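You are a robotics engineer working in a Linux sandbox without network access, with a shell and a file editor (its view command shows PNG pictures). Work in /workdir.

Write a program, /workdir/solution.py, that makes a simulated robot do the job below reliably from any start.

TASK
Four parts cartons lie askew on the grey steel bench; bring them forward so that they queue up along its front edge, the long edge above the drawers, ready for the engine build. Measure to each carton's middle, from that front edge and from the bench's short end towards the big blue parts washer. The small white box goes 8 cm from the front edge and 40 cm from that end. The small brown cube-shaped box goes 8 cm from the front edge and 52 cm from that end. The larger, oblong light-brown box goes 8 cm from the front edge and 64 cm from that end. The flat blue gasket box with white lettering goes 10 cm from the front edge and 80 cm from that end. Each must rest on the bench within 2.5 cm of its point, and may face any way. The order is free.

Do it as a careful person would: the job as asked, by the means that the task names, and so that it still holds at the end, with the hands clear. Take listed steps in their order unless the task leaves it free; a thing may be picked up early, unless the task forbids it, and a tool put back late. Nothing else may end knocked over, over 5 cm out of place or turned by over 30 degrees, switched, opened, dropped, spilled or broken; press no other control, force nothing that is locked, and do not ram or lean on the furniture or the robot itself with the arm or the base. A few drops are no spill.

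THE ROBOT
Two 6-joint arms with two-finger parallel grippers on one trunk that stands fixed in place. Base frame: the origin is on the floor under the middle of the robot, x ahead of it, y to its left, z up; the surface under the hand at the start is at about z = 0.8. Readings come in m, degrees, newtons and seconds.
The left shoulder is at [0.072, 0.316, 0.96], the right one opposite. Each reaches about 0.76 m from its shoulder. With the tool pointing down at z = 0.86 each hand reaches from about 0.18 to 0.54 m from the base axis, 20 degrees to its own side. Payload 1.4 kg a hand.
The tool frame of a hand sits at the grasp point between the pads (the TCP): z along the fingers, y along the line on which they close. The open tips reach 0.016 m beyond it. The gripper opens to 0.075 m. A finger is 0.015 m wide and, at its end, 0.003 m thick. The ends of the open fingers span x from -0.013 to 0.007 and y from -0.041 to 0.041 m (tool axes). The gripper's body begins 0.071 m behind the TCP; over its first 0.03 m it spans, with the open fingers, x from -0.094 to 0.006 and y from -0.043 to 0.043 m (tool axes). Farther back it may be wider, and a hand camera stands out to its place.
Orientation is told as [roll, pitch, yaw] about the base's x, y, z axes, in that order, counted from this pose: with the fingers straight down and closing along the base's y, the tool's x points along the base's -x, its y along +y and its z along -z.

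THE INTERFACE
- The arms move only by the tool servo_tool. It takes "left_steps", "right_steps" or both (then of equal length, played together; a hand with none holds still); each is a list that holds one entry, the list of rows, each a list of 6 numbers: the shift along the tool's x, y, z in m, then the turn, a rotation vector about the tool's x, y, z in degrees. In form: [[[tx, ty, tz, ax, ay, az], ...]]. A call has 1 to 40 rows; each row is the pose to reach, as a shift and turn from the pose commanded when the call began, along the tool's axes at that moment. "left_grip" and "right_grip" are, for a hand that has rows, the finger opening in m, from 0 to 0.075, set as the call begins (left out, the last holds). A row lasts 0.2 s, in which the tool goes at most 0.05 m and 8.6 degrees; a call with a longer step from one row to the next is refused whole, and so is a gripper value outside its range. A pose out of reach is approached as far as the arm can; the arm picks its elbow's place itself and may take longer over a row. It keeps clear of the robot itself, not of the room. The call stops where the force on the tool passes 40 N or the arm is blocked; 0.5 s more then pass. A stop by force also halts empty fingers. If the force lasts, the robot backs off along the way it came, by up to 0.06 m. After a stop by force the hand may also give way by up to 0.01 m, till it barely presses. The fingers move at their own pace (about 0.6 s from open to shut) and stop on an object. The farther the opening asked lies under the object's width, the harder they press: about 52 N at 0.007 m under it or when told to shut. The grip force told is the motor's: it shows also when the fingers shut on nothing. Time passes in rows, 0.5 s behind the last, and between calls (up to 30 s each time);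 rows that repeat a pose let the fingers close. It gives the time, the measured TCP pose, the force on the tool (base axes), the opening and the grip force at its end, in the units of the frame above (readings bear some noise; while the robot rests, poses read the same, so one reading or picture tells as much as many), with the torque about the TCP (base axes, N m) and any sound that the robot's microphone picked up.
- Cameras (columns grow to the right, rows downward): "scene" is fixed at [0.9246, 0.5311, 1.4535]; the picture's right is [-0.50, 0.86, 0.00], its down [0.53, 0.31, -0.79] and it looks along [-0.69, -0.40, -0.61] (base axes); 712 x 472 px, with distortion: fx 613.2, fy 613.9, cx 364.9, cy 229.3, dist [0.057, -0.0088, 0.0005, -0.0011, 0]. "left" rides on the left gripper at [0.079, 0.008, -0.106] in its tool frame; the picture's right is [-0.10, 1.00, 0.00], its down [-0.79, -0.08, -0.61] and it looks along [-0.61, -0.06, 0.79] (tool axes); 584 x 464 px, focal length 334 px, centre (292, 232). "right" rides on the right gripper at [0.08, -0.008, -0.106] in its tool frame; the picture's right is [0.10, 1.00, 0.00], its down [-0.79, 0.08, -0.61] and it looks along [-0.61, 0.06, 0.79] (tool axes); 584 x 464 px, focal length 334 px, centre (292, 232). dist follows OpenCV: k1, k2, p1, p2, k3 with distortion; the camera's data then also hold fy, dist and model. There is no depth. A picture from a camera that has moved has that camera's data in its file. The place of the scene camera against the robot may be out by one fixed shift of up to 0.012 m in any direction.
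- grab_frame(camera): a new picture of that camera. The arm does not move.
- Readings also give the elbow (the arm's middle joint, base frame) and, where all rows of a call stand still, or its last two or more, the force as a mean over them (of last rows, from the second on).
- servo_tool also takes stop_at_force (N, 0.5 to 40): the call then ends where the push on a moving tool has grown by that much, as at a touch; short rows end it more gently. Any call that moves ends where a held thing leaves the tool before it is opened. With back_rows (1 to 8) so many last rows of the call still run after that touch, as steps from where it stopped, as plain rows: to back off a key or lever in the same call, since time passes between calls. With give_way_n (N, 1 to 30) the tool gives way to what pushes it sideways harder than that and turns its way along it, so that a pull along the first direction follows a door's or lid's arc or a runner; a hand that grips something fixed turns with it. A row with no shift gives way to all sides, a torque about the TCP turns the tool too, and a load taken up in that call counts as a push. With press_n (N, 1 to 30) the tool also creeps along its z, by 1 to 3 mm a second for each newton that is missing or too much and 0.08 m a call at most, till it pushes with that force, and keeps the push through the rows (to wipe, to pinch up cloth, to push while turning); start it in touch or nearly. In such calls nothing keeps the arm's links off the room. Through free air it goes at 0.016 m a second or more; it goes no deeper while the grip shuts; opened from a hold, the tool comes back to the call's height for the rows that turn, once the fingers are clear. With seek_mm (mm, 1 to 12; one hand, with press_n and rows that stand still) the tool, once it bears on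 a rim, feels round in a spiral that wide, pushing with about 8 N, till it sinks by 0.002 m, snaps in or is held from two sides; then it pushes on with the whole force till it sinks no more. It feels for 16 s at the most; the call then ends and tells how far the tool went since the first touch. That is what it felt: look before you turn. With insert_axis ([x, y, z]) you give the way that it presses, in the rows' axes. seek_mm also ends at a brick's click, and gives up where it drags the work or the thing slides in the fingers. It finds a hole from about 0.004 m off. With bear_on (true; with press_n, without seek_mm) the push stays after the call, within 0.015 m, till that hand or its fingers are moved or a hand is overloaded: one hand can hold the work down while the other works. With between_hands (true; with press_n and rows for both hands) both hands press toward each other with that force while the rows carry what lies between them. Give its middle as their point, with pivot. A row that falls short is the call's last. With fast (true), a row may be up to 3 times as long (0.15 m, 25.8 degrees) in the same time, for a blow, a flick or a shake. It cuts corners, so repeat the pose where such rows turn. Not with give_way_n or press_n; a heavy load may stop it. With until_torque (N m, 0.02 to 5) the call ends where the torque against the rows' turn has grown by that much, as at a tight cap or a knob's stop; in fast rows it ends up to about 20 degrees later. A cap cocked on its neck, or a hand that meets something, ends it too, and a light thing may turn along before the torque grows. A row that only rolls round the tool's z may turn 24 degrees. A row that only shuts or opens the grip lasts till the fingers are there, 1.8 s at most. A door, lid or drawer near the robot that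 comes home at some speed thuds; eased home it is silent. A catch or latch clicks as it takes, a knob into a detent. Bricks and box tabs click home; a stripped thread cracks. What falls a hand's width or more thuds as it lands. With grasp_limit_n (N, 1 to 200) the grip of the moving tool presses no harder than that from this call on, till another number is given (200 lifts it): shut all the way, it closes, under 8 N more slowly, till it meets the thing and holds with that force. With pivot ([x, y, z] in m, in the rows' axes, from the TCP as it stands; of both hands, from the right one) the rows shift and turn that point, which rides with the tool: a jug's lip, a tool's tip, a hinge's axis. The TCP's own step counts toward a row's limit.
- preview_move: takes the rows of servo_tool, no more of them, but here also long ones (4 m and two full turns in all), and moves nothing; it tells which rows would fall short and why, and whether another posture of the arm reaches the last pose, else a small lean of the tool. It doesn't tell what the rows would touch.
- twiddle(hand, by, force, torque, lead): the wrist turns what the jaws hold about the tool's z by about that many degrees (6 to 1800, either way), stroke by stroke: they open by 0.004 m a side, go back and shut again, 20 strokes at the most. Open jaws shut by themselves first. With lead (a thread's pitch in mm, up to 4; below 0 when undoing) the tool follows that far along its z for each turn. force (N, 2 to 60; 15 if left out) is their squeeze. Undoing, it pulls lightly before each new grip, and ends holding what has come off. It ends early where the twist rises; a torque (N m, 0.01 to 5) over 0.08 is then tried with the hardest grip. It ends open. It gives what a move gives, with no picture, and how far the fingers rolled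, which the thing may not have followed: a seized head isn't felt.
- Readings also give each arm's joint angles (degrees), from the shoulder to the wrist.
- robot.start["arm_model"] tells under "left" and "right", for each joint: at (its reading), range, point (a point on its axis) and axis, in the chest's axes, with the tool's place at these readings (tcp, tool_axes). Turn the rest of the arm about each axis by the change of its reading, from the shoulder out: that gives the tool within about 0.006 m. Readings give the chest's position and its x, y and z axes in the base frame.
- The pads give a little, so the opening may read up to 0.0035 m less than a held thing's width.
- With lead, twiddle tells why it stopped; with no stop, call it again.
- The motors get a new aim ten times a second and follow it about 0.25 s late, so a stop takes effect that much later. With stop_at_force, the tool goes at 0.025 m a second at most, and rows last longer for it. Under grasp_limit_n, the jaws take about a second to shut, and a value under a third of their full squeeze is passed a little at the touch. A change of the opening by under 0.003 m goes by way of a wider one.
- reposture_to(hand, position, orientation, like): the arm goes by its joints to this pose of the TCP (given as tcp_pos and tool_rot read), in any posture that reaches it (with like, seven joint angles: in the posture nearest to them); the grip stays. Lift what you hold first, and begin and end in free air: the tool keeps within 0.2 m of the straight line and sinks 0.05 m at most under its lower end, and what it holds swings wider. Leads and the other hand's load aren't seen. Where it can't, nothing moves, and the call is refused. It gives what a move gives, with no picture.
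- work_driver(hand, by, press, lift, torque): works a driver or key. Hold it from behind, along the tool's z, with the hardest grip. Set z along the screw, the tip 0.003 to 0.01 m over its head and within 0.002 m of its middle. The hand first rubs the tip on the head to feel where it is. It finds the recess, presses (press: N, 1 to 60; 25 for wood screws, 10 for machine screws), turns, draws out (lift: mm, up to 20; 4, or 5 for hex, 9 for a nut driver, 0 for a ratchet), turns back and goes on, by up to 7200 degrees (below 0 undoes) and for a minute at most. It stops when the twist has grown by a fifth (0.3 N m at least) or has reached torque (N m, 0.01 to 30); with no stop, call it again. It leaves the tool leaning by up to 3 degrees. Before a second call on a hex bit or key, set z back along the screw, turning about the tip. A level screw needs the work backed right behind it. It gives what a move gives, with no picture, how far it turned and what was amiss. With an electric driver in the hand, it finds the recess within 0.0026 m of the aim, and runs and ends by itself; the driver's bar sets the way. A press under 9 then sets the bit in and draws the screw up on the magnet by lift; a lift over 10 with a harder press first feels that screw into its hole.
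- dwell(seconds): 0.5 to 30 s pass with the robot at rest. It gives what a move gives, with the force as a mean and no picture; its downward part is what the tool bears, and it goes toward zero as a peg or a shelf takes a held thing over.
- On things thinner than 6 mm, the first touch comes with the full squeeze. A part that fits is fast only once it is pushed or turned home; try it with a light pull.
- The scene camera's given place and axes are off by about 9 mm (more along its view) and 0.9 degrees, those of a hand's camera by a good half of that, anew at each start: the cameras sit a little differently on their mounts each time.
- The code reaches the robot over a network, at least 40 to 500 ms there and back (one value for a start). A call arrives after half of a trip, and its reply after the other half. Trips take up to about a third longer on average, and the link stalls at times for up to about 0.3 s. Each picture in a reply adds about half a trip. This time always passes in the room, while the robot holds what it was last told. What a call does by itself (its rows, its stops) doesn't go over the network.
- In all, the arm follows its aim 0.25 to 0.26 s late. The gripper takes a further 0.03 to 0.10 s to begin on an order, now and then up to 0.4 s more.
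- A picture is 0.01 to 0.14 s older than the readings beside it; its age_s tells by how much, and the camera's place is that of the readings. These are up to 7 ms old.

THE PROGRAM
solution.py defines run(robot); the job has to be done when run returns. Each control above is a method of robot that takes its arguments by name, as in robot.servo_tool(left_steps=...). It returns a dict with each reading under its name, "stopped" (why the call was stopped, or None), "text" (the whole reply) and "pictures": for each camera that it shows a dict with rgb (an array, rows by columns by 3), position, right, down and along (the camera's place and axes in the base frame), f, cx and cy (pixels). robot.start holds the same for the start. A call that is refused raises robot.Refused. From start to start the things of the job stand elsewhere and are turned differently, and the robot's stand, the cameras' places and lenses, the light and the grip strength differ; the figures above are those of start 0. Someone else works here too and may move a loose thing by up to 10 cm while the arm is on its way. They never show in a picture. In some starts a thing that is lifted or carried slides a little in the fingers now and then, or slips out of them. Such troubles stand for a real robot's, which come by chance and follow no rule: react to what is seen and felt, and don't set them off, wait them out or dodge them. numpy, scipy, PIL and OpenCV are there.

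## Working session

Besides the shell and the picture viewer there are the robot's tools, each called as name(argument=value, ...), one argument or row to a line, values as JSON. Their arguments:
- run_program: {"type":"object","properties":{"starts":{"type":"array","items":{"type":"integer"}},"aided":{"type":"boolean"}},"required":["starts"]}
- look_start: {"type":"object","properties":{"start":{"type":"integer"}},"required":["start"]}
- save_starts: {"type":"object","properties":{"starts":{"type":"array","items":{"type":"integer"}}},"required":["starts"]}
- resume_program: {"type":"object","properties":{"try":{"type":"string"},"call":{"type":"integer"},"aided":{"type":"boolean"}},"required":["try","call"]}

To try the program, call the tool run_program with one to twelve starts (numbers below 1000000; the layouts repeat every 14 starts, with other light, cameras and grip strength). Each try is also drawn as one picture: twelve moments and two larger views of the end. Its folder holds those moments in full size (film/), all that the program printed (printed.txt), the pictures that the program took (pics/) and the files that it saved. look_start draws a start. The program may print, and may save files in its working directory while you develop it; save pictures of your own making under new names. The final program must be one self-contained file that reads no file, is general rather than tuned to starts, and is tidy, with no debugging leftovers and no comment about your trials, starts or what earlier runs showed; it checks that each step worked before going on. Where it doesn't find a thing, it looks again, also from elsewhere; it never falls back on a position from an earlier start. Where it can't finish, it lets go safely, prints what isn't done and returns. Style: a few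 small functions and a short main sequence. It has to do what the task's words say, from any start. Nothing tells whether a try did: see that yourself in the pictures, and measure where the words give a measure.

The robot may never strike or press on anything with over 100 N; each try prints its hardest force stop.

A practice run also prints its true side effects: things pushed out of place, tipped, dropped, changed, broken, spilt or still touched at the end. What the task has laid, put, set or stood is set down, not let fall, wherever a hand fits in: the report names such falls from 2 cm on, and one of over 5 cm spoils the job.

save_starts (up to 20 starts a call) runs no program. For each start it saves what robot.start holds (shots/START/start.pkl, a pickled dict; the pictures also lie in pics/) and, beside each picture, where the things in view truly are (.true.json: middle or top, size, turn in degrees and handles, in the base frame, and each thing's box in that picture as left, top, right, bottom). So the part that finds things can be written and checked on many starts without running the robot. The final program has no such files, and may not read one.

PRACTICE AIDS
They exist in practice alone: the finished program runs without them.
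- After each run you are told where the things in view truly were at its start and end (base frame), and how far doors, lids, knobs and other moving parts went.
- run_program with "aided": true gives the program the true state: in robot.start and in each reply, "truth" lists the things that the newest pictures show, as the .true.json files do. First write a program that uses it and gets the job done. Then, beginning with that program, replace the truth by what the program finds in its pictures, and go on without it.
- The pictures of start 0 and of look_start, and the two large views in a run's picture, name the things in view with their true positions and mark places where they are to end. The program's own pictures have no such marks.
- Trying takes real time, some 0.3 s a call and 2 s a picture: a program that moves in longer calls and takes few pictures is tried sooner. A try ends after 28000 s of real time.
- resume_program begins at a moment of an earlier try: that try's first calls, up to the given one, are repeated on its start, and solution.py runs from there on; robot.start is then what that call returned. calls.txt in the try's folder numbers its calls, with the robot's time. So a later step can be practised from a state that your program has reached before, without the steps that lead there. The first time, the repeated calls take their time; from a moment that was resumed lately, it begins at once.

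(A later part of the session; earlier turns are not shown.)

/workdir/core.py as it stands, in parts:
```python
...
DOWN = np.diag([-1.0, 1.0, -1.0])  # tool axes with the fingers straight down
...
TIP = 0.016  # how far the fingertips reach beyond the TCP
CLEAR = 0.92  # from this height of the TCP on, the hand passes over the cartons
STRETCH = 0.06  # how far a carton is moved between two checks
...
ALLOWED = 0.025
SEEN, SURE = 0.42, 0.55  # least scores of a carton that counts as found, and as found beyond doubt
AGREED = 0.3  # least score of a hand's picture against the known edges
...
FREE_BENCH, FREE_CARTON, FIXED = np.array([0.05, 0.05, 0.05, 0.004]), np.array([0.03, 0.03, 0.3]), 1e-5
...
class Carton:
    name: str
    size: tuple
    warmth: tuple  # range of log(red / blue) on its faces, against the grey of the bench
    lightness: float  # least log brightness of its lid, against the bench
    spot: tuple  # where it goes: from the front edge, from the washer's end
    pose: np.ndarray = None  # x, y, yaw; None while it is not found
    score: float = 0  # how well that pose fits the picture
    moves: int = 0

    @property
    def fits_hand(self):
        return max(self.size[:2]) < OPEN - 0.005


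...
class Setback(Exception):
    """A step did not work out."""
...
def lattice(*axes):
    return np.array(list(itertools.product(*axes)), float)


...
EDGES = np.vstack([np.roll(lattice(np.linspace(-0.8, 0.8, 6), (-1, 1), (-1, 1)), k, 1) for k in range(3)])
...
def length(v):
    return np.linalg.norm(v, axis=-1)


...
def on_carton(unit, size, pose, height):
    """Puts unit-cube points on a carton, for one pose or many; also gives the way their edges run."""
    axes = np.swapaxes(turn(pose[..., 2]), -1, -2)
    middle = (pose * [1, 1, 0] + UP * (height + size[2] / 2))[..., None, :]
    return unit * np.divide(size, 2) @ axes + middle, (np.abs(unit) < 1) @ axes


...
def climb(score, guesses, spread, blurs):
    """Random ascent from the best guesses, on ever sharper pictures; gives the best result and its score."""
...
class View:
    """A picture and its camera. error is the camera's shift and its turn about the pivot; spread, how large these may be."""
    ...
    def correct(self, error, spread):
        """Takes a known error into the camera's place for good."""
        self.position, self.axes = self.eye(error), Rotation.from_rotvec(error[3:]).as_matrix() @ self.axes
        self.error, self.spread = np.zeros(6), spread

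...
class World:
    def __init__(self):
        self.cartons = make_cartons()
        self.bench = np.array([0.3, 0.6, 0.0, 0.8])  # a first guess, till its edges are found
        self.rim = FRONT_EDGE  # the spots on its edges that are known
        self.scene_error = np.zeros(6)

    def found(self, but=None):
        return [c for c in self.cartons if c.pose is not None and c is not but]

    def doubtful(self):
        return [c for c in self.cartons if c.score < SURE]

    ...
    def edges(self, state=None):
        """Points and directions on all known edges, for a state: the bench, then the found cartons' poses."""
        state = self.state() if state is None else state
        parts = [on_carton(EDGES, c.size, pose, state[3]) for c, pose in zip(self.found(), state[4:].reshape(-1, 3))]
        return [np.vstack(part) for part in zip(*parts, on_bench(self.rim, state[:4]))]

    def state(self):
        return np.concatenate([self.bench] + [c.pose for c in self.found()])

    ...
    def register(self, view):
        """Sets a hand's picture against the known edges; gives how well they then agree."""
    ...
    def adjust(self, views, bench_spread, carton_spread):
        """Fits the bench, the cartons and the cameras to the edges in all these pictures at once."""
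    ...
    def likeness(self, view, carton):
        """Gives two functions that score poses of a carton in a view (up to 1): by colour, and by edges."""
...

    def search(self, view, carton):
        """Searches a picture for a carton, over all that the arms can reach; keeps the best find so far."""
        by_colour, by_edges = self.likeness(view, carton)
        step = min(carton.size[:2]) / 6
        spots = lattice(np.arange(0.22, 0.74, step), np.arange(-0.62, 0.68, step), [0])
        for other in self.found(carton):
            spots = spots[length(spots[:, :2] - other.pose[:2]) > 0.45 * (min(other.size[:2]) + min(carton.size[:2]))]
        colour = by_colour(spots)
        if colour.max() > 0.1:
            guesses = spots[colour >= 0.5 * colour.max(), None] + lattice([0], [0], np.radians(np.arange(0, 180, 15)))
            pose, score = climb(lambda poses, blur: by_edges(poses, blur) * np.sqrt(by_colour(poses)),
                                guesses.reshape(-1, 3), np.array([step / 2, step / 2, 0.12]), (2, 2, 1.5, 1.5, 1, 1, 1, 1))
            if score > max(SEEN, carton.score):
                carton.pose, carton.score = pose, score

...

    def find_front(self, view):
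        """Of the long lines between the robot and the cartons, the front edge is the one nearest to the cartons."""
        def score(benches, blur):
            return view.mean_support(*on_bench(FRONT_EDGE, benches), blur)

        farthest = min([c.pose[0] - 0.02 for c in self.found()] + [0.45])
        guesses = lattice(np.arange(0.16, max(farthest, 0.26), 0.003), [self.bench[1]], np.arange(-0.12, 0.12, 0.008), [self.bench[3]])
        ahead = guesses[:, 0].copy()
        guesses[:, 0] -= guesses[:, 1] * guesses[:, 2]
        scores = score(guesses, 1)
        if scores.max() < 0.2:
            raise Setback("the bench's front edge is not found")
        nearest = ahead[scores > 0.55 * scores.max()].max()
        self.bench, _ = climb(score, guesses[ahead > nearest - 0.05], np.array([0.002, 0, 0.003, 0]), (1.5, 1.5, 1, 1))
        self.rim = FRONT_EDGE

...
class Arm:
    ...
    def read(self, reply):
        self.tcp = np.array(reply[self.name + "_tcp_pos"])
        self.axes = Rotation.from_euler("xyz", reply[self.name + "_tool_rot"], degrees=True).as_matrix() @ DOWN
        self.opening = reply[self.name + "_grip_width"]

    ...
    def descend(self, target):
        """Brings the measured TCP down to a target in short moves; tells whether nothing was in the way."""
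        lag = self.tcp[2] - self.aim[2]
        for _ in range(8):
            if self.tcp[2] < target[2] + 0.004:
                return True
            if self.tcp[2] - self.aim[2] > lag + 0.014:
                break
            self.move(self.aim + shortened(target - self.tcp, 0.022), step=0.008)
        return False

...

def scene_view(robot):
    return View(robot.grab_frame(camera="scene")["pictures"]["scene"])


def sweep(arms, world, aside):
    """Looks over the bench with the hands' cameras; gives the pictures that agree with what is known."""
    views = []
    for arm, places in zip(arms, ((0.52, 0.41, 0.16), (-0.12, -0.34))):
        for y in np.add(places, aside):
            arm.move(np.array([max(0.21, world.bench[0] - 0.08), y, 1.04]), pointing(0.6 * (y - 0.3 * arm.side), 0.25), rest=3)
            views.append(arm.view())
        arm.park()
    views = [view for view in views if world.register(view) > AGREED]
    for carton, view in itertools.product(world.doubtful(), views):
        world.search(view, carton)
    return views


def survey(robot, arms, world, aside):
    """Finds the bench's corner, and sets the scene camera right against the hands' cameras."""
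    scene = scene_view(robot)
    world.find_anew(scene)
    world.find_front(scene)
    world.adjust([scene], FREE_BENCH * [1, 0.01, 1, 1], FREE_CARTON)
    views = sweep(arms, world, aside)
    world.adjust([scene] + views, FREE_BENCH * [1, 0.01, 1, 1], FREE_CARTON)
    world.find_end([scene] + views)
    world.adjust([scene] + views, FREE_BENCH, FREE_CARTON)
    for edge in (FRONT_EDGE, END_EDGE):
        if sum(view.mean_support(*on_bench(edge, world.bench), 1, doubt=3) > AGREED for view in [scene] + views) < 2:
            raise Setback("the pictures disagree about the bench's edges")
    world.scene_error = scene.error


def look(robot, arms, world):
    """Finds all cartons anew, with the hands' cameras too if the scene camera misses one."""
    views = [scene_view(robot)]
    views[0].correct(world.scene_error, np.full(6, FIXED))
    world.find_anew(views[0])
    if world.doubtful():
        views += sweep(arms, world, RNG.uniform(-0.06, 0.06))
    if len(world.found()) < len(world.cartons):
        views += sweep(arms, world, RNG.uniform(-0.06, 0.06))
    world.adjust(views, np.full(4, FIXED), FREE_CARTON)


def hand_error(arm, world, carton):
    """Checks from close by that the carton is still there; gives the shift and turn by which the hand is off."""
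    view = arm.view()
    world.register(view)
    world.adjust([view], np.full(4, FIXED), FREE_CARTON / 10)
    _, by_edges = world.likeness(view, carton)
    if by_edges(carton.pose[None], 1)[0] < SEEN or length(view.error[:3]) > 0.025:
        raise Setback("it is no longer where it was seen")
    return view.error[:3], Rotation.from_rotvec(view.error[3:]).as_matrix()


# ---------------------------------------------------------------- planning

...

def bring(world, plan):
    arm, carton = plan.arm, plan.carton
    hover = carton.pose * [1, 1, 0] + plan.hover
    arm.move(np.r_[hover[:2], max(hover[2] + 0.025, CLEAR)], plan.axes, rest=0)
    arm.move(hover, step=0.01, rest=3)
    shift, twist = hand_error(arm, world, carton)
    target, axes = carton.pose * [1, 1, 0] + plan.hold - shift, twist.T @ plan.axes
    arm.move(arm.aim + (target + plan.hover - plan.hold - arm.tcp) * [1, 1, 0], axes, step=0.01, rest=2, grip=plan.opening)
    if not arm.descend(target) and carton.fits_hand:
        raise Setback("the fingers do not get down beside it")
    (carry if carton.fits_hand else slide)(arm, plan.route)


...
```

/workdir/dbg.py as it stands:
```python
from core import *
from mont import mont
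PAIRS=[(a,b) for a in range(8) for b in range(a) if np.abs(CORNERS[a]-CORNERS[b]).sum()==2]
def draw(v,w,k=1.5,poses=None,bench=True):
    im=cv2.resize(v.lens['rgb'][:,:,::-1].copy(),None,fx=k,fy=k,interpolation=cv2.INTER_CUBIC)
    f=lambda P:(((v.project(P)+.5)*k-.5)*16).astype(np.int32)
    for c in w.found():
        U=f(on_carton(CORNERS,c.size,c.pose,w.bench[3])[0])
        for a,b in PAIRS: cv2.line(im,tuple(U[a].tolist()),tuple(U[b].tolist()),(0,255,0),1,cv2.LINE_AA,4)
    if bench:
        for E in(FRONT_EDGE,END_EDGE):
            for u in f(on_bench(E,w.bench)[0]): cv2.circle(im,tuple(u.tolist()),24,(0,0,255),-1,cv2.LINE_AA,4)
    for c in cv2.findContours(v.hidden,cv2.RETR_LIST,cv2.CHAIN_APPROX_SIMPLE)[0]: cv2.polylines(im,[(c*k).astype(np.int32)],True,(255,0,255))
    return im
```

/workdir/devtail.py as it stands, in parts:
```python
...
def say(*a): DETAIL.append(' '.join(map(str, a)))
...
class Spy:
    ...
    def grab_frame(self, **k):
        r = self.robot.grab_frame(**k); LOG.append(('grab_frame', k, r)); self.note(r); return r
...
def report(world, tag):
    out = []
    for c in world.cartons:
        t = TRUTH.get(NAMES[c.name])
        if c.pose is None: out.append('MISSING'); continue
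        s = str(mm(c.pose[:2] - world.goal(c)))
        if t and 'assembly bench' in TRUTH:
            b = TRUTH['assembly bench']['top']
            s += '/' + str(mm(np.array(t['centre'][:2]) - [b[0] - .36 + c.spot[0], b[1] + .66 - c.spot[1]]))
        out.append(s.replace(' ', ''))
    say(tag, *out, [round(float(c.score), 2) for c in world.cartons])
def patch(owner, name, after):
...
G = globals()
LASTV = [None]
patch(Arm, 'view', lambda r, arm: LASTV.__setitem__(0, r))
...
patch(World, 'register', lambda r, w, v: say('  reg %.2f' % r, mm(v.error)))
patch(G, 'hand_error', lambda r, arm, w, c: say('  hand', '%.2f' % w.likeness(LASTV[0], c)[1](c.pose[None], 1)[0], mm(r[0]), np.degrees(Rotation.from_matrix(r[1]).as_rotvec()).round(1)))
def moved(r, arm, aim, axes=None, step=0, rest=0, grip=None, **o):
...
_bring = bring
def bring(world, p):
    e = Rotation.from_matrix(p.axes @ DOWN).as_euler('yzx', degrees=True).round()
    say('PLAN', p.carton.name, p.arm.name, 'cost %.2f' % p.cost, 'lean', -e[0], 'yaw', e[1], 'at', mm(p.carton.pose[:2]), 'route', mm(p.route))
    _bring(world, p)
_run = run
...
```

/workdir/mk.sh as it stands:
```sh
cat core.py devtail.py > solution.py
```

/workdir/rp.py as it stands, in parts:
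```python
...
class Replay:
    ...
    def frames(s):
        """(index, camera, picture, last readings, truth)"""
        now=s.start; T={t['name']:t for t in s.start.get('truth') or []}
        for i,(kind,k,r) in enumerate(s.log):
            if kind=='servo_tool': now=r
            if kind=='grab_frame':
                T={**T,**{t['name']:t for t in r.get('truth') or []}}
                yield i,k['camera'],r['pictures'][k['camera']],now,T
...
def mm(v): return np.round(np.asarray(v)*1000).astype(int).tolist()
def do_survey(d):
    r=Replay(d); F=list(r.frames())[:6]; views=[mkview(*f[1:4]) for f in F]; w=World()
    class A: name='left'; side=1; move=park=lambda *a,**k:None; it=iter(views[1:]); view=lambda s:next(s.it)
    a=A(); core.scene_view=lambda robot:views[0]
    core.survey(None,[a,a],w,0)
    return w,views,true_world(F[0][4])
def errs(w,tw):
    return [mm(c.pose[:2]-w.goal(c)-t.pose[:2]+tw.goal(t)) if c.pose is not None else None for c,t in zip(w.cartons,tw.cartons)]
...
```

```bash
cd /workdir; export OMP_NUM_THREADS=1 OPENBLAS_NUM_THREADS=1; python - <<'E'
from rp import *
r=Replay('runs/011_start4')
for i,cam,pic,now,T in r.frames():
    seen=[t['name'] for t in r.log[i][2]['truth']]
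    if i>60: print(i,cam,'seal' in ' '.join(seen),T['seal box']['centre'],T['seal box']['yaw'])
E
grep -A14 'PLAN light-brown box left' runs/011_start4/detail.txt | cut -c1-120
cat > t6.py <<'E'
from rp import *
import rp
mk=core.make_cartons
def job2(a):
    d,dl=a
    def m():
        cs=mk()
        for c in cs: c.size=tuple(np.array(c.size)-dl)
        return cs
    core.make_cartons=m
    w,views,tw=do_survey(d); e=np.array(errs(w,tw))
    return np.r_[mm(w.bench-tw.bench),e[:,0],e[:,1]]
from multiprocessing import Pool
D=sorted(glob.glob('runs/01[01]_*'))
with Pool(2) as P:
  for dl in (0,.0005,.001):
    R=np.array(P.map(job2,[(d,dl) for d in D])); print(dl,R.mean(0).round(1),R.std(0).round(1))
E
python t6.py
```

```text
67 scene True [0.382, 0.13, 0.834] 83.0
70 right True [0.382, 0.13, 0.834] 83.0
88 scene True [0.382, 0.13, 0.834] 83.0
91 left True [0.433, 0.14, 0.834] 84.0
101 scene True [0.433, 0.14, 0.834] 84.0
104 left True [0.433, 0.14, 0.834] 84.0
117 scene True [0.386, 0.127, 0.834] 84.0
PLAN light-brown box left cost 2.08 lean -0.0 yaw 15.0 at [403, 22] route [[-20, -13]]
     89  222.0 l [403, 22, 920] err [-4, 6, 0] rot 0.4 F [-9.7, 7.3, -3.0] g 0.075  
     90  223.8 l [403, 22, 893] err [-3, 3, 4] rot 0.6 F [-0.1, 0.2, 1.4] g 0.075  
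  reg 0.51 [1, -5, -3, 4, -21, -13]
  hand 0.80 [1, -4, -3] [-0.3 -1.3 -1.2]
     92  227.3 l [405, 24, 893] err [-4, 2, 1] rot 0.5 F [3.1, -2.8, 0.9] g 0.0565  
     93  228.8 l [406, 25, 872] err [-5, 1, 5] rot 0.5 F [1.1, -1.1, 2.5] g 0.0417  
     94  229.8 l [407, 26, 867] err [-6, 0, 6] rot 0.4 F [-0.2, -1.5, 3.0] g 0.0417  
     95  231.8 l [407, 26, 867] err [-6, 0, 5] rot 0.6 F [4.3, -5.1, 6.7] g 0.0417 P 
     96  233.3 l [382, 10, 867] err [13, 11, 6] rot 3.5 F [9.7, -2.3, 7.6] g 0.0419 P 
     97  234.5 l [364, 0, 867] err [12, 9, 6] rot 3.5 F [5.6, -1.0, 6.0] g 0.0418 P 
     98  235.6 l [376, 8, 867] err [1, 1, 6] rot 2.1 F [5.3, -3.0, 5.6] g 0.0417  
     99  237.2 l [376, 8, 929] err [-5, 5, -14] rot 0.6 F [-0.3, 1.4, -1.7] g 0.0417  
    100  241.8 l [140, 500, 1000] err [-3, -3, 0] rot 0.3 F [0.1, -3.1, -3.2] g 0.0744  
LOOK [-2,8]/[-1,11] [0,2]/[2,5] [52,9]/[53,10] [4,-3]/[5,-3] [0.69, 0.65, 0.65, 0.59]
0 [-0.2  2.6  3.  -2.9  0.4  0.4  0.4 -0.1 -5.7 -3.2 -2.  -0.6] [4.5 2.3 4.9 1.4 1.5 0.5 0.5 0.5 1.1 1.2 1.2 1.3]
0.0005 [ 0.3 -1.7  1.5 -0.6 -0.2 -0.9 -0.9 -1.2  0.8  1.3  1.6  1.8] [3.4 2.5 4.1 1.2 1.3 0.3 0.5 0.6 1.6 1.2 1.4 1.3]
0.001 [-0.3 -6.5  1.   1.8 -0.9 -2.1 -2.2 -2.6  7.5  6.3  5.5  4.4] [3.2 2.4 4.2 1.4 1.1 0.3 0.4 0.5 1.6 1.7 1.4 1.2]
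```

```bash
cd /workdir; export OMP_NUM_THREADS=1 OPENBLAS_NUM_THREADS=1; python - <<'E'
s=open('core.py').read()
def rep(a,b,n=1):
    global s
    assert s.count(a)>=1,a
    s=s.replace(a,b)
rep("parts = [on_carton(EDGES, c.size, pose, state[3]) for","parts = [on_carton(EDGES, np.subtract(c.size, BEVEL), pose, state[3]) for")
rep("CLEAR = 0.92","BEVEL = 0.0004  # rounded edges make a carton look this much smaller\nCLEAR = 0.92")
rep('''        lag = self.tcp[2] - self.aim[2]
''','')
rep('''            if self.tcp[2] - self.aim[2] > lag + 0.014:
''','''            if self.tcp[2] > self.aim[2] + 0.02:  # more than the joints' friction accounts for
''')
a=s.index('    def search(self, view, carton):'); b=s.index('    def find_front(')
s=s[:a]+'''    def still_there(self, view, carton):
        _, by_edges = self.likeness(view, carton)
        return by_edges(carton.pose[None], 1)[0] > SEEN

    def search(self, view, carton):
        """Searches a picture for a carton, over all that the arms can reach; gives the best pose and its score."""
        by_colour, by_edges = self.likeness(view, carton)
        step = min(carton.size[:2]) / 6
        spots = lattice(np.arange(0.22, 0.74, step), np.arange(-0.62, 0.68, step), [0])
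        for other in self.found(carton):
            spots = spots[length(spots[:, :2] - other.pose[:2]) > 0.45 * (min(other.size[:2]) + min(carton.size[:2]))]
        colour = by_colour(spots)
        if colour.max() < 0.1:
            return None, 0
        guesses = spots[colour >= 0.5 * colour.max(), None] + lattice([0], [0], np.radians(np.arange(0, 180, 15)))
        return climb(lambda poses, blur: by_edges(poses, blur) * np.sqrt(by_colour(poses)),
                     guesses.reshape(-1, 3), np.array([step / 2, step / 2, 0.12]), (2, 2, 1.5, 1.5, 1, 1, 1, 1))

    def find_doubtful(self, views):
        for carton, view in itertools.product(self.doubtful(), views):
            pose, score = self.search(view, carton)
            if score > max(SEEN, carton.score):
                carton.pose, carton.score = pose, score

    def find_anew(self, view):
        for carton in self.cartons:
            carton.pose, carton.score = None, 0
        for _ in range(2):  # a half-hidden carton shows better once the one before it is known
            self.find_doubtful([view])

'''+s[b:]
rep('''    for carton, view in itertools.product(world.doubtful(), views):
        world.search(view, carton)
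''','''    world.find_doubtful(views)
''')
rep("if c.score < SURE]","if c.score < SURE + 0.1 * c.misses]")
rep("0.42, 0.55","0.42, 0.5")
rep('''    moves: int = 0
''','''    moves: int = 0
    misses: int = 0  # how often running the hand did not find it at that pose
''')
a=s.index('def hand_error('); b=s.index('# ---------------------------------------------------------------- planning')
s=s[:a]+'''def close_look(robot, arm, world, carton):
    """Checks that no carton has been moved; gives the shift and the turn by which the hand is off its readings."""
    close, scene = arm.view(), scene_view(robot, world)
    world.register(close)
    world.adjust([close], np.full(4, FIXED), FREE_CARTON / 10)
    if not world.still_there(close, carton) or length(close.error[:3]) > 0.025:
        carton.misses += 1
        raise Setback("it is not where it was seen")
    carton.misses = 0
    for other in world.found(carton):
        if not (world.still_there(close, other) or world.still_there(scene, other)):
            pose, score = max((world.search(view, other) for view in (close, scene)), key=lambda find: find[1])
            if score > SURE and 0.02 < length(pose[:2] - other.pose[:2]) < 0.15:
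                raise Setback(f"the {other.name} has been moved")
    return close.error[:3], Rotation.from_rotvec(close.error[3:]).as_matrix()


'''+s[b:]
rep('''def scene_view(robot):
    return View(robot.grab_frame(camera="scene")["pictures"]["scene"])
''','''def scene_view(robot, world):
    view = View(robot.grab_frame(camera="scene")["pictures"]["scene"])
    if world.scene_error is not None:
        view.correct(world.scene_error, np.full(6, FIXED))
    return view
''')
rep("self.scene_error = np.zeros(6)","self.scene_error = None")
rep("scene = scene_view(robot)\n","scene = scene_view(robot, world)\n")
rep('''    views = [scene_view(robot)]
    views[0].correct(world.scene_error, np.full(6, FIXED))
''','''    views = [scene_view(robot, world)]
''')
rep("def bring(world, plan):","def bring(robot, world, plan):")
rep("hand_error(arm, world, carton)","close_look(robot, arm, world, carton)")
rep("bring(world, plan)","bring(robot, world, plan)")
open('core.py','w').write(s)
s=open('devtail.py').read()
rep("patch(G, 'hand_error', lambda r, arm, w, c:","patch(G, 'close_look', lambda r, robot, arm, w, c:")
rep("def bring(world, p):","def bring(robot, world, p):"); rep("_bring(world, p)","_bring(robot, world, p)")
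rep("e = Rotation.from_matrix(p.axes @ DOWN).as_euler('yzx', degrees=True).round()","e = np.degrees([-np.arccos(-p.axes[2, 2]), np.arctan2(-p.axes[0, 1], p.axes[1, 1])]).round()")
rep("    say(tag, *out, [","    say(tag, *out, 'sweeps', SW[0], [")
rep("LASTV = [None]","LASTV, SW = [None], [0]\npatch(G, 'sweep', lambda *a: SW.__setitem__(0, SW[0] + 1))")
open('devtail.py','w').write(s)
s=open('rp.py').read()
rep("core.scene_view=lambda robot:","core.scene_view=lambda *a:")
open('rp.py','w').write(s)
E
sh mk.sh; python rp.py runs/011_start{4,37}
```

```text
runs/011_start4 bench [2, -4, 1, -1] rel [[0, 0], [0, 0], [0, 1], [0, 2]]
runs/011_start37 bench [7, -4, -5, -2] rel [[-2, -1], [0, 0], [0, 0], [0, 0]]
```

run_program(
  starts=[4,5,6,8,9,10,11,12,13,15],
  aided=true,
)

```text
start 4: the program ran to its end; ended at 220 s after 106 calls; force stops 0; side effects: none; picture: runs/012_start4/film.png
truly, at the start (base frame, m): dowel box middle [0.515, 0.325, 0.812], turned 133.0 degrees; assembly bench top [0.66, -0.01, 0.8], turned -90.0 degrees; seal box middle [0.505, 0.107, 0.834], turned 83.0 degrees; bearing box middle [0.529, -0.024, 0.827], turned -70.0 degrees; gasket box middle [0.428, -0.361, 0.815], turned -110.0 degrees; sponge middle [0.62, 0.51, 0.816]; torque setting grip middle [0.607, -0.199, 0.815], turned to 200.0 degrees (shut 0.0, open 300.0)
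truly, at the end (base frame, m): dowel box middle [0.387, 0.247, 0.812], turned 133.0 degrees; assembly bench top [0.66, -0.01, 0.8], turned -90.0 degrees; seal box middle [0.387, 0.125, 0.834], turned 84.0 degrees; bearing box middle [0.383, 0.011, 0.827], turned -71.0 degrees; gasket box middle [0.4, -0.147, 0.815], turned -109.0 degrees
truly, parts that move: torque setting grip turns from 0 (shut) to 300 (open) degrees: 200 at the start, 200 to 200 on the way, 200 at the end; fastener drawer slides from 0 (shut) to 360 (open) mm: 0 at the start, 0 to 0 on the way, 0 at the end; tester reset button slides from 0 (shut) to 4 (open) mm: -0 at the start, -0 to -0 on the way, -0 at the end; gasket drawer slides from 0 (shut) to 360 (open) mm: 0 at the start, 0 to 0 on the way, 0 at the end; number 2 connecting rod turns from -28 (shut) to 28 (open) degrees: 28 at the start, 28 to 28 on the way, 28 at the end; number 1 connecting rod turns from -28 (shut) to 28 (open) degrees: 28 at the start, 28 to 28 on the way, 28 at the end
Done: blue gasket box, 0.4 cm from its point
Done: light-brown box, 0.2 cm from its point
Done: brown cube, 0.6 cm from its point
Done: white box, 0.6 cm from its point

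start 5: the program ran to its end; ended at 277 s after 132 calls; force stops 0; side effects: none; picture: runs/012_start5/film.png
truly, at the start (base frame, m): dowel box middle [0.454, 0.261, 0.812], turned 46.0 degrees; assembly bench top [0.61, -0.01, 0.8], turned -90.0 degrees; seal box middle [0.477, 0.16, 0.834], turned 74.0 degrees; bearing box middle [0.455, 0.063, 0.827], turned -70.0 degrees; gasket box middle [0.372, -0.393, 0.815], turned -110.0 degrees; torque setting grip middle [0.557, -0.199, 0.815], turned to 200.0 degrees (shut 0.0, open 300.0); sponge middle [0.57, 0.51, 0.816]; gasket drawer middle [0.441, 0.275, 0.682], slid to 0.0 (shut 0.0, open 0.36); fastener drawer middle [0.441, -0.295, 0.682], slid to 0.0 (shut 0.0, open 0.36); paste brush middle [0.57, 0.212, 0.805], turned -85.0 degrees
truly, at the end (base frame, m): dowel box middle [0.335, 0.245, 0.812], turned 46.0 degrees; assembly bench top [0.61, -0.01, 0.8], turned -90.0 degrees; seal box middle [0.335, 0.128, 0.834], turned 75.0 degrees; bearing box middle [0.334, 0.011, 0.827], turned -51.0 degrees; gasket box middle [0.349, -0.145, 0.815], turned -109.0 degrees
truly, parts that move: torque setting grip turns from 0 (shut) to 300 (open) degrees: 200 at the start, 200 to 200 on the way, 200 at the end; gasket drawer slides from 0 (shut) to 360 (open) mm: 0 at the start, 0 to 0 on the way, 0 at the end; fastener drawer slides from 0 (shut) to 360 (open) mm: 0 at the start, 0 to 0 on the way, 0 at the end; tester reset button slides from 0 (shut) to 4 (open) mm: -0 at the start, -0 to -0 on the way, -0 at the end; number 2 connecting rod turns from -28 (shut) to 28 (open) degrees: 28 at the start, 28 to 28 on the way, 28 at the end; number 1 connecting rod turns from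 -28 (shut) to 28 (open) degrees: 28 at the start, 28 to 28 on the way, 28 at the end
blue gasket box: it is not where it was seen
Done: blue gasket box, 0.6 cm from its point
Done: light-brown box, 0.3 cm from its point
Done: brown cube, 0.3 cm from its point
Done: white box, 0.5 cm from its point

start 6: the program ran to its end; ended at 227 s after 99 calls; force stops 0; side effects: none; picture: runs/012_start6/film.png
truly, at the start (base frame, m): dowel box middle [0.567, 0.269, 0.812], turned 163.0 degrees; assembly bench top [0.71, -0.01, 0.8], turned -90.0 degrees; seal box middle [0.548, 0.175, 0.834], turned 44.0 degrees; bearing box middle [0.537, -0.048, 0.827], turned -70.0 degrees; gasket box middle [0.481, -0.362, 0.815], turned -110.0 degrees; torque setting grip middle [0.657, -0.199, 0.815], turned to 200.0 degrees (shut 0.0, open 300.0); fastener drawer middle [0.541, -0.295, 0.682], slid to 0.0 (shut 0.0, open 0.36)
truly, at the end (base frame, m): dowel box middle [0.435, 0.249, 0.812], turned 163.0 degrees; assembly bench top [0.71, -0.01, 0.8], turned -90.0 degrees; seal box middle [0.435, 0.131, 0.834], turned 44.0 degrees; bearing box middle [0.438, 0.006, 0.827], turned -68.0 degrees; gasket box middle [0.452, -0.156, 0.815], turned -110.0 degrees
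truly, parts that move: torque setting grip turns from 0 (shut) to 300 (open) degrees: 200 at the start, 200 to 200 on the way, 200 at the end; fastener drawer slides from 0 (shut) to 360 (open) mm: 0 at the start, 0 to 0 on the way, 0 at the end; gasket drawer slides from 0 (shut) to 360 (open) mm: 0 at the start, 0 to 0 on the way, 0 at the end; number 2 connecting rod turns from -28 (shut) to 28 (open) degrees: 28 at the start, 28 to 28 on the way, 28 at the end
Done: blue gasket box, 0.7 cm from its point
Done: light-brown box, 0.8 cm from its point
Done: brown cube, 0.4 cm from its point
Done: white box, 0.4 cm from its point

start 8: the program ran to its end; ended at 259 s after 107 calls; force stops 0; side effects: none; picture: runs/012_start8/film.png
truly, at the start (base frame, m): dowel box middle [0.526, 0.366, 0.812], turned 82.0 degrees; assembly bench top [0.66, 0.04, 0.8], turned -90.0 degrees; seal box middle [0.506, 0.24, 0.834], turned -21.0 degrees; bearing box middle [0.514, 0.139, 0.827], turned -70.0 degrees; gasket box middle [0.418, -0.263, 0.815], turned -110.0 degrees; torque setting grip middle [0.607, -0.149, 0.815], turned to 200.0 degrees (shut 0.0, open 300.0); fastener drawer middle [0.491, -0.245, 0.682], slid to 0.0 (shut 0.0, open 0.36); sponge middle [0.62, 0.56, 0.816]
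truly, at the end (base frame, m): dowel box middle [0.387, 0.298, 0.812], turned 82.0 degrees; assembly bench top [0.66, 0.04, 0.8], turned -90.0 degrees; seal box middle [0.386, 0.179, 0.834], turned -20.0 degrees; bearing box middle [0.391, 0.063, 0.827], turned -80.0 degrees; gasket box middle [0.399, -0.097, 0.815], turned -106.0 degrees
truly, parts that move: torque setting grip turns from 0 (shut) to 300 (open) degrees: 200 at the start, 200 to 200 on the way, 200 at the end; fastener drawer slides from 0 (shut) to 360 (open) mm: 0 at the start, 0 to 0 on the way, 0 at the end; gasket drawer slides from 0 (shut) to 360 (open) mm: 0 at the start, 0 to 0 on the way, 0 at the end; number 1 connecting rod turns from -28 (shut) to 28 (open) degrees: 28 at the start, 28 to 28 on the way, 28 at the end; number 2 connecting rod turns from -28 (shut) to 28 (open) degrees: 28 at the start, 28 to 28 on the way, 28 at the end
blue gasket box: it is not where it was seen
Done: blue gasket box, 0.2 cm from its point
Done: light-brown box, 1.0 cm from its point
Done: brown cube, 0.6 cm from its point
Done: white box, 0.6 cm from its point

start 9: the program ran to its end; ended at 248 s after 115 calls; force stops 0; side effects: none; picture: runs/012_start9/film.png
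truly, at the start (base frame, m): dowel box middle [0.574, 0.346, 0.812], turned -174.0 degrees; assembly bench top [0.71, -0.01, 0.8], turned -90.0 degrees; seal box middle [0.584, 0.227, 0.834], turned -25.0 degrees; bearing box middle [0.562, 0.071, 0.827], turned -70.0 degrees; gasket box middle [0.477, -0.275, 0.815], turned -110.0 degrees
truly, at the end (base frame, m): dowel box middle [0.435, 0.247, 0.812], turned -171.0 degrees; assembly bench top [0.71, -0.01, 0.8], turned -90.0 degrees; seal box middle [0.434, 0.126, 0.834], turned -25.0 degrees; bearing box middle [0.442, 0.009, 0.827], turned -49.0 degrees; gasket box middle [0.451, -0.148, 0.815], turned -109.0 degrees
truly, parts that move: torque setting grip turns from 0 (shut) to 300 (open) degrees: 200 at the start, 200 to 200 on the way, 200 at the end; fastener drawer slides from 0 (shut) to 360 (open) mm: 0 at the start, 0 to 0 on the way, 0 at the end; gasket drawer slides from 0 (shut) to 360 (open) mm: 0 at the start, 0 to 0 on the way, 0 at the end; number 2 connecting rod turns from -28 (shut) to 28 (open) degrees: 28 at the start, 28 to 28 on the way, 28 at the end; number 1 connecting rod turns from -28 (shut) to 28 (open) degrees: 28 at the start, 28 to 28 on the way, 28 at the end
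white box: it is not where it was seen
Done: blue gasket box, 0.2 cm from its point
Done: light-brown box, 1.1 cm from its point
Done: brown cube, 0.5 cm from its point
Done: white box, 0.4 cm from its point

start 10: the program ran to its end; ended at 250 s after 112 calls; force stops 0; side effects: none; picture: runs/012_start10/film.png
truly, at the start (base frame, m): dowel box middle [0.538, 0.417, 0.812], turned -118.0 degrees; assembly bench top [0.66, 0.04, 0.8], turned -90.0 degrees; seal box middle [0.505, 0.205, 0.834], turned 133.0 degrees; bearing box middle [0.535, 0.099, 0.827], turned -70.0 degrees; gasket box middle [0.421, -0.334, 0.815], turned -110.0 degrees; torque setting grip middle [0.607, -0.149, 0.815], turned to 200.0 degrees (shut 0.0, open 300.0); fastener drawer middle [0.491, -0.245, 0.682], slid to 0.0 (shut 0.0, open 0.36); sponge middle [0.62, 0.56, 0.816]
truly, at the end (base frame, m): dowel box middle [0.386, 0.299, 0.812], turned -119.0 degrees; assembly bench top [0.66, 0.04, 0.8], turned -90.0 degrees; seal box middle [0.384, 0.178, 0.834], turned 131.0 degrees; bearing box middle [0.383, 0.059, 0.827], turned -45.0 degrees; gasket box middle [0.404, -0.104, 0.815], turned -110.0 degrees
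truly, parts that move: torque setting grip turns from 0 (shut) to 300 (open) degrees: 200 at the start, 200 to 200 on the way, 200 at the end; fastener drawer slides from 0 (shut) to 360 (open) mm: 0 at the start, 0 to 0 on the way, 0 at the end; gasket drawer slides from 0 (shut) to 360 (open) mm: 0 at the start, 0 to 0 on the way, 0 at the end; tester reset button slides from 0 (shut) to 4 (open) mm: -0 at the start, -0 to -0 on the way, -0 at the end; number 2 connecting rod turns from -28 (shut) to 28 (open) degrees: 28 at the start, 28 to 28 on the way, 28 at the end; number 1 connecting rod turns from -28 (shut) to 28 (open) degrees: 28 at the start, 28 to 28 on the way, 28 at the end
brown cube: it is not where it was seen
Done: blue gasket box, 0.5 cm from its point
Done: light-brown box, 0.2 cm from its point
Done: brown cube, 0.3 cm from its point
Done: white box, 0.4 cm from its point

start 11: the program ran to its end; ended at 286 s after 125 calls; force stops 0; side effects: none; picture: runs/012_start11/film.png
truly, at the start (base frame, m): dowel box middle [0.513, 0.419, 0.812], turned -107.0 degrees; assembly bench top [0.66, 0.04, 0.8], turned -90.0 degrees; seal box middle [0.537, 0.233, 0.834], turned -107.0 degrees; bearing box middle [0.532, 0.108, 0.827], turned -70.0 degrees; gasket box middle [0.435, -0.359, 0.815], turned -110.0 degrees; torque setting grip middle [0.607, -0.149, 0.815], turned to 200.0 degrees (shut 0.0, open 300.0); paste brush middle [0.62, 0.262, 0.805], turned -85.0 degrees; gasket drawer middle [0.491, 0.325, 0.682], slid to 0.0 (shut 0.0, open 0.36); fastener drawer middle [0.491, -0.245, 0.682], slid to 0.0 (shut 0.0, open 0.36)
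truly, at the end (base frame, m): dowel box middle [0.384, 0.3, 0.812], turned -107.0 degrees; assembly bench top [0.66, 0.04, 0.8], turned -90.0 degrees; seal box middle [0.383, 0.18, 0.834], turned -107.0 degrees; bearing box middle [0.384, 0.059, 0.827], turned -51.0 degrees; gasket box middle [0.406, -0.109, 0.815], turned -109.0 degrees
truly, parts that move: torque setting grip turns from 0 (shut) to 300 (open) degrees: 200 at the start, 200 to 200 on the way, 200 at the end; gasket drawer slides from 0 (shut) to 360 (open) mm: 0 at the start, 0 to 0 on the way, 0 at the end; fastener drawer slides from 0 (shut) to 360 (open) mm: 0 at the start, 0 to 0 on the way, 0 at the end; tester reset button slides from 0 (shut) to 4 (open) mm: -0 at the start, -0 to -0 on the way, -0 at the end; number 2 connecting rod turns from -28 (shut) to 28 (open) degrees: 28 at the start, 28 to 28 on the way, 28 at the end; number 1 connecting rod turns from -28 (shut) to 28 (open) degrees: 28 at the start, 28 to 28 on the way, 28 at the end
Done: blue gasket box, 1.0 cm from its point
Done: light-brown box, 0.3 cm from its point
Done: brown cube, 0.1 cm from its point
Done: white box, 0.3 cm from its point

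start 12: the program ran to its end; ended at 233 s after 114 calls; force stops 0; side effects: none; picture: runs/012_start12/film.png
truly, at the start (base frame, m): dowel box middle [0.549, 0.412, 0.812], turned -139.0 degrees; assembly bench top [0.71, 0.04, 0.8], turned -90.0 degrees; seal box middle [0.553, 0.199, 0.834], turned -103.0 degrees; bearing box middle [0.54, 0.046, 0.827], turned -70.0 degrees; gasket box middle [0.479, -0.397, 0.815], turned -110.0 degrees; paste brush middle [0.67, 0.262, 0.805], turned -85.0 degrees; gasket drawer middle [0.541, 0.325, 0.682], slid to 0.0 (shut 0.0, open 0.36); torque setting grip middle [0.657, -0.149, 0.815], turned to 200.0 degrees (shut 0.0, open 300.0)
truly, at the end (base frame, m): dowel box middle [0.435, 0.3, 0.812], turned -148.0 degrees; assembly bench top [0.71, 0.04, 0.8], turned -90.0 degrees; seal box middle [0.436, 0.178, 0.834], turned -103.0 degrees; bearing box middle [0.443, 0.058, 0.827], turned -42.0 degrees; gasket box middle [0.451, -0.102, 0.815], turned -109.0 degrees
truly, parts that move: gasket drawer slides from 0 (shut) to 360 (open) mm: 0 at the start, 0 to 0 on the way, 0 at the end; torque setting grip turns from 0 (shut) to 300 (open) degrees: 200 at the start, 200 to 200 on the way, 200 at the end; fastener drawer slides from 0 (shut) to 360 (open) mm: 0 at the start, 0 to 0 on the way, 0 at the end; tester reset button slides from 0 (shut) to 4 (open) mm: -0 at the start, -0 to -0 on the way, -0 at the end; number 2 connecting rod turns from -28 (shut) to 28 (open) degrees: 28 at the start, 28 to 28 on the way, 28 at the end
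white box: it is not where it was seen
Done: blue gasket box, 0.3 cm from its point
Done: light-brown box, 1.2 cm from its point
Done: brown cube, 0.5 cm from its point
Done: white box, 0.4 cm from its point

start 13: the program ran to its end; ended at 240 s after 111 calls; force stops 0; side effects: none; picture: runs/012_start13/film.png
truly, at the start (base frame, m): dowel box middle [0.527, 0.315, 0.812], turned 20.0 degrees; assembly bench top [0.66, 0.04, 0.8], turned -90.0 degrees; seal box middle [0.51, 0.225, 0.834], turned 115.0 degrees; bearing box middle [0.536, -0.009, 0.827], turned -70.0 degrees; gasket box middle [0.443, -0.321, 0.815], turned -110.0 degrees; torque setting grip middle [0.607, -0.149, 0.815], turned to 200.0 degrees (shut 0.0, open 300.0); fastener drawer middle [0.491, -0.245, 0.682], slid to 0.0 (shut 0.0, open 0.36); sponge middle [0.62, 0.56, 0.816]
truly, at the end (base frame, m): dowel box middle [0.385, 0.296, 0.812], turned 21.0 degrees; assembly bench top [0.66, 0.04, 0.8], turned -90.0 degrees; seal box middle [0.381, 0.175, 0.834], turned 115.0 degrees; bearing box middle [0.381, 0.059, 0.827], turned -42.0 degrees; gasket box middle [0.406, -0.103, 0.815], turned -108.0 degrees
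truly, parts that move: torque setting grip turns from 0 (shut) to 300 (open) degrees: 200 at the start, 200 to 200 on the way, 200 at the end; fastener drawer slides from 0 (shut) to 360 (open) mm: 0 at the start, 0 to 0 on the way, 0 at the end; gasket drawer slides from 0 (shut) to 360 (open) mm: 0 at the start, 0 to 0 on the way, 0 at the end; number 2 connecting rod turns from -28 (shut) to 28 (open) degrees: 28 at the start, 28 to 28 on the way, 28 at the end; tester reset button slides from 0 (shut) to 4 (open) mm: -0 at the start, -0 to -0 on the way, -0 at the end
blue gasket box: it is not where it was seen
Done: blue gasket box, 0.5 cm from its point
Done: light-brown box, 0.0 cm from its point
Done: brown cube, 0.3 cm from its point
Done: white box, 0.4 cm from its point

start 15: the program ran to its end; ended at 246 s after 98 calls; force stops 0; side effects: none; picture: runs/012_start15/film.png
truly, at the start (base frame, m): dowel box middle [0.511, 0.245, 0.812], turned 91.0 degrees; assembly bench top [0.66, -0.01, 0.8], turned -90.0 degrees; seal box middle [0.503, 0.151, 0.834], turned -2.0 degrees; bearing box middle [0.522, -0.056, 0.827], turned -70.0 degrees; gasket box middle [0.436, -0.373, 0.815], turned -110.0 degrees; torque setting grip middle [0.607, -0.199, 0.815], turned to 200.0 degrees (shut 0.0, open 300.0); fastener drawer middle [0.491, -0.295, 0.682], slid to 0.0 (shut 0.0, open 0.36); sponge middle [0.62, 0.51, 0.816]
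truly, at the end (base frame, m): dowel box middle [0.383, 0.251, 0.812], turned 91.0 degrees; assembly bench top [0.66, -0.01, 0.8], turned -90.0 degrees; seal box middle [0.386, 0.13, 0.834], turned -2.0 degrees; bearing box middle [0.385, 0.01, 0.827], turned -80.0 degrees; gasket box middle [0.401, -0.15, 0.815], turned -109.0 degrees
truly, parts that move: torque setting grip turns from 0 (shut) to 300 (open) degrees: 200 at the start, 200 to 200 on the way, 200 at the end; fastener drawer slides from 0 (shut) to 360 (open) mm: 0 at the start, 0 to 0 on the way, 0 at the end; gasket drawer slides from 0 (shut) to 360 (open) mm: 0 at the start, 0 to 0 on the way, 0 at the end; number 2 connecting rod turns from -28 (shut) to 28 (open) degrees: 28 at the start, 28 to 28 on the way, 28 at the end; tester reset button slides from 0 (shut) to 4 (open) mm: -0 at the start, -0 to -0 on the way, -0 at the end
Done: blue gasket box, 0.1 cm from its point
Done: light-brown box, 0.3 cm from its point
Done: brown cube, 0.5 cm from its point
Done: white box, 0.3 cm from its point
```

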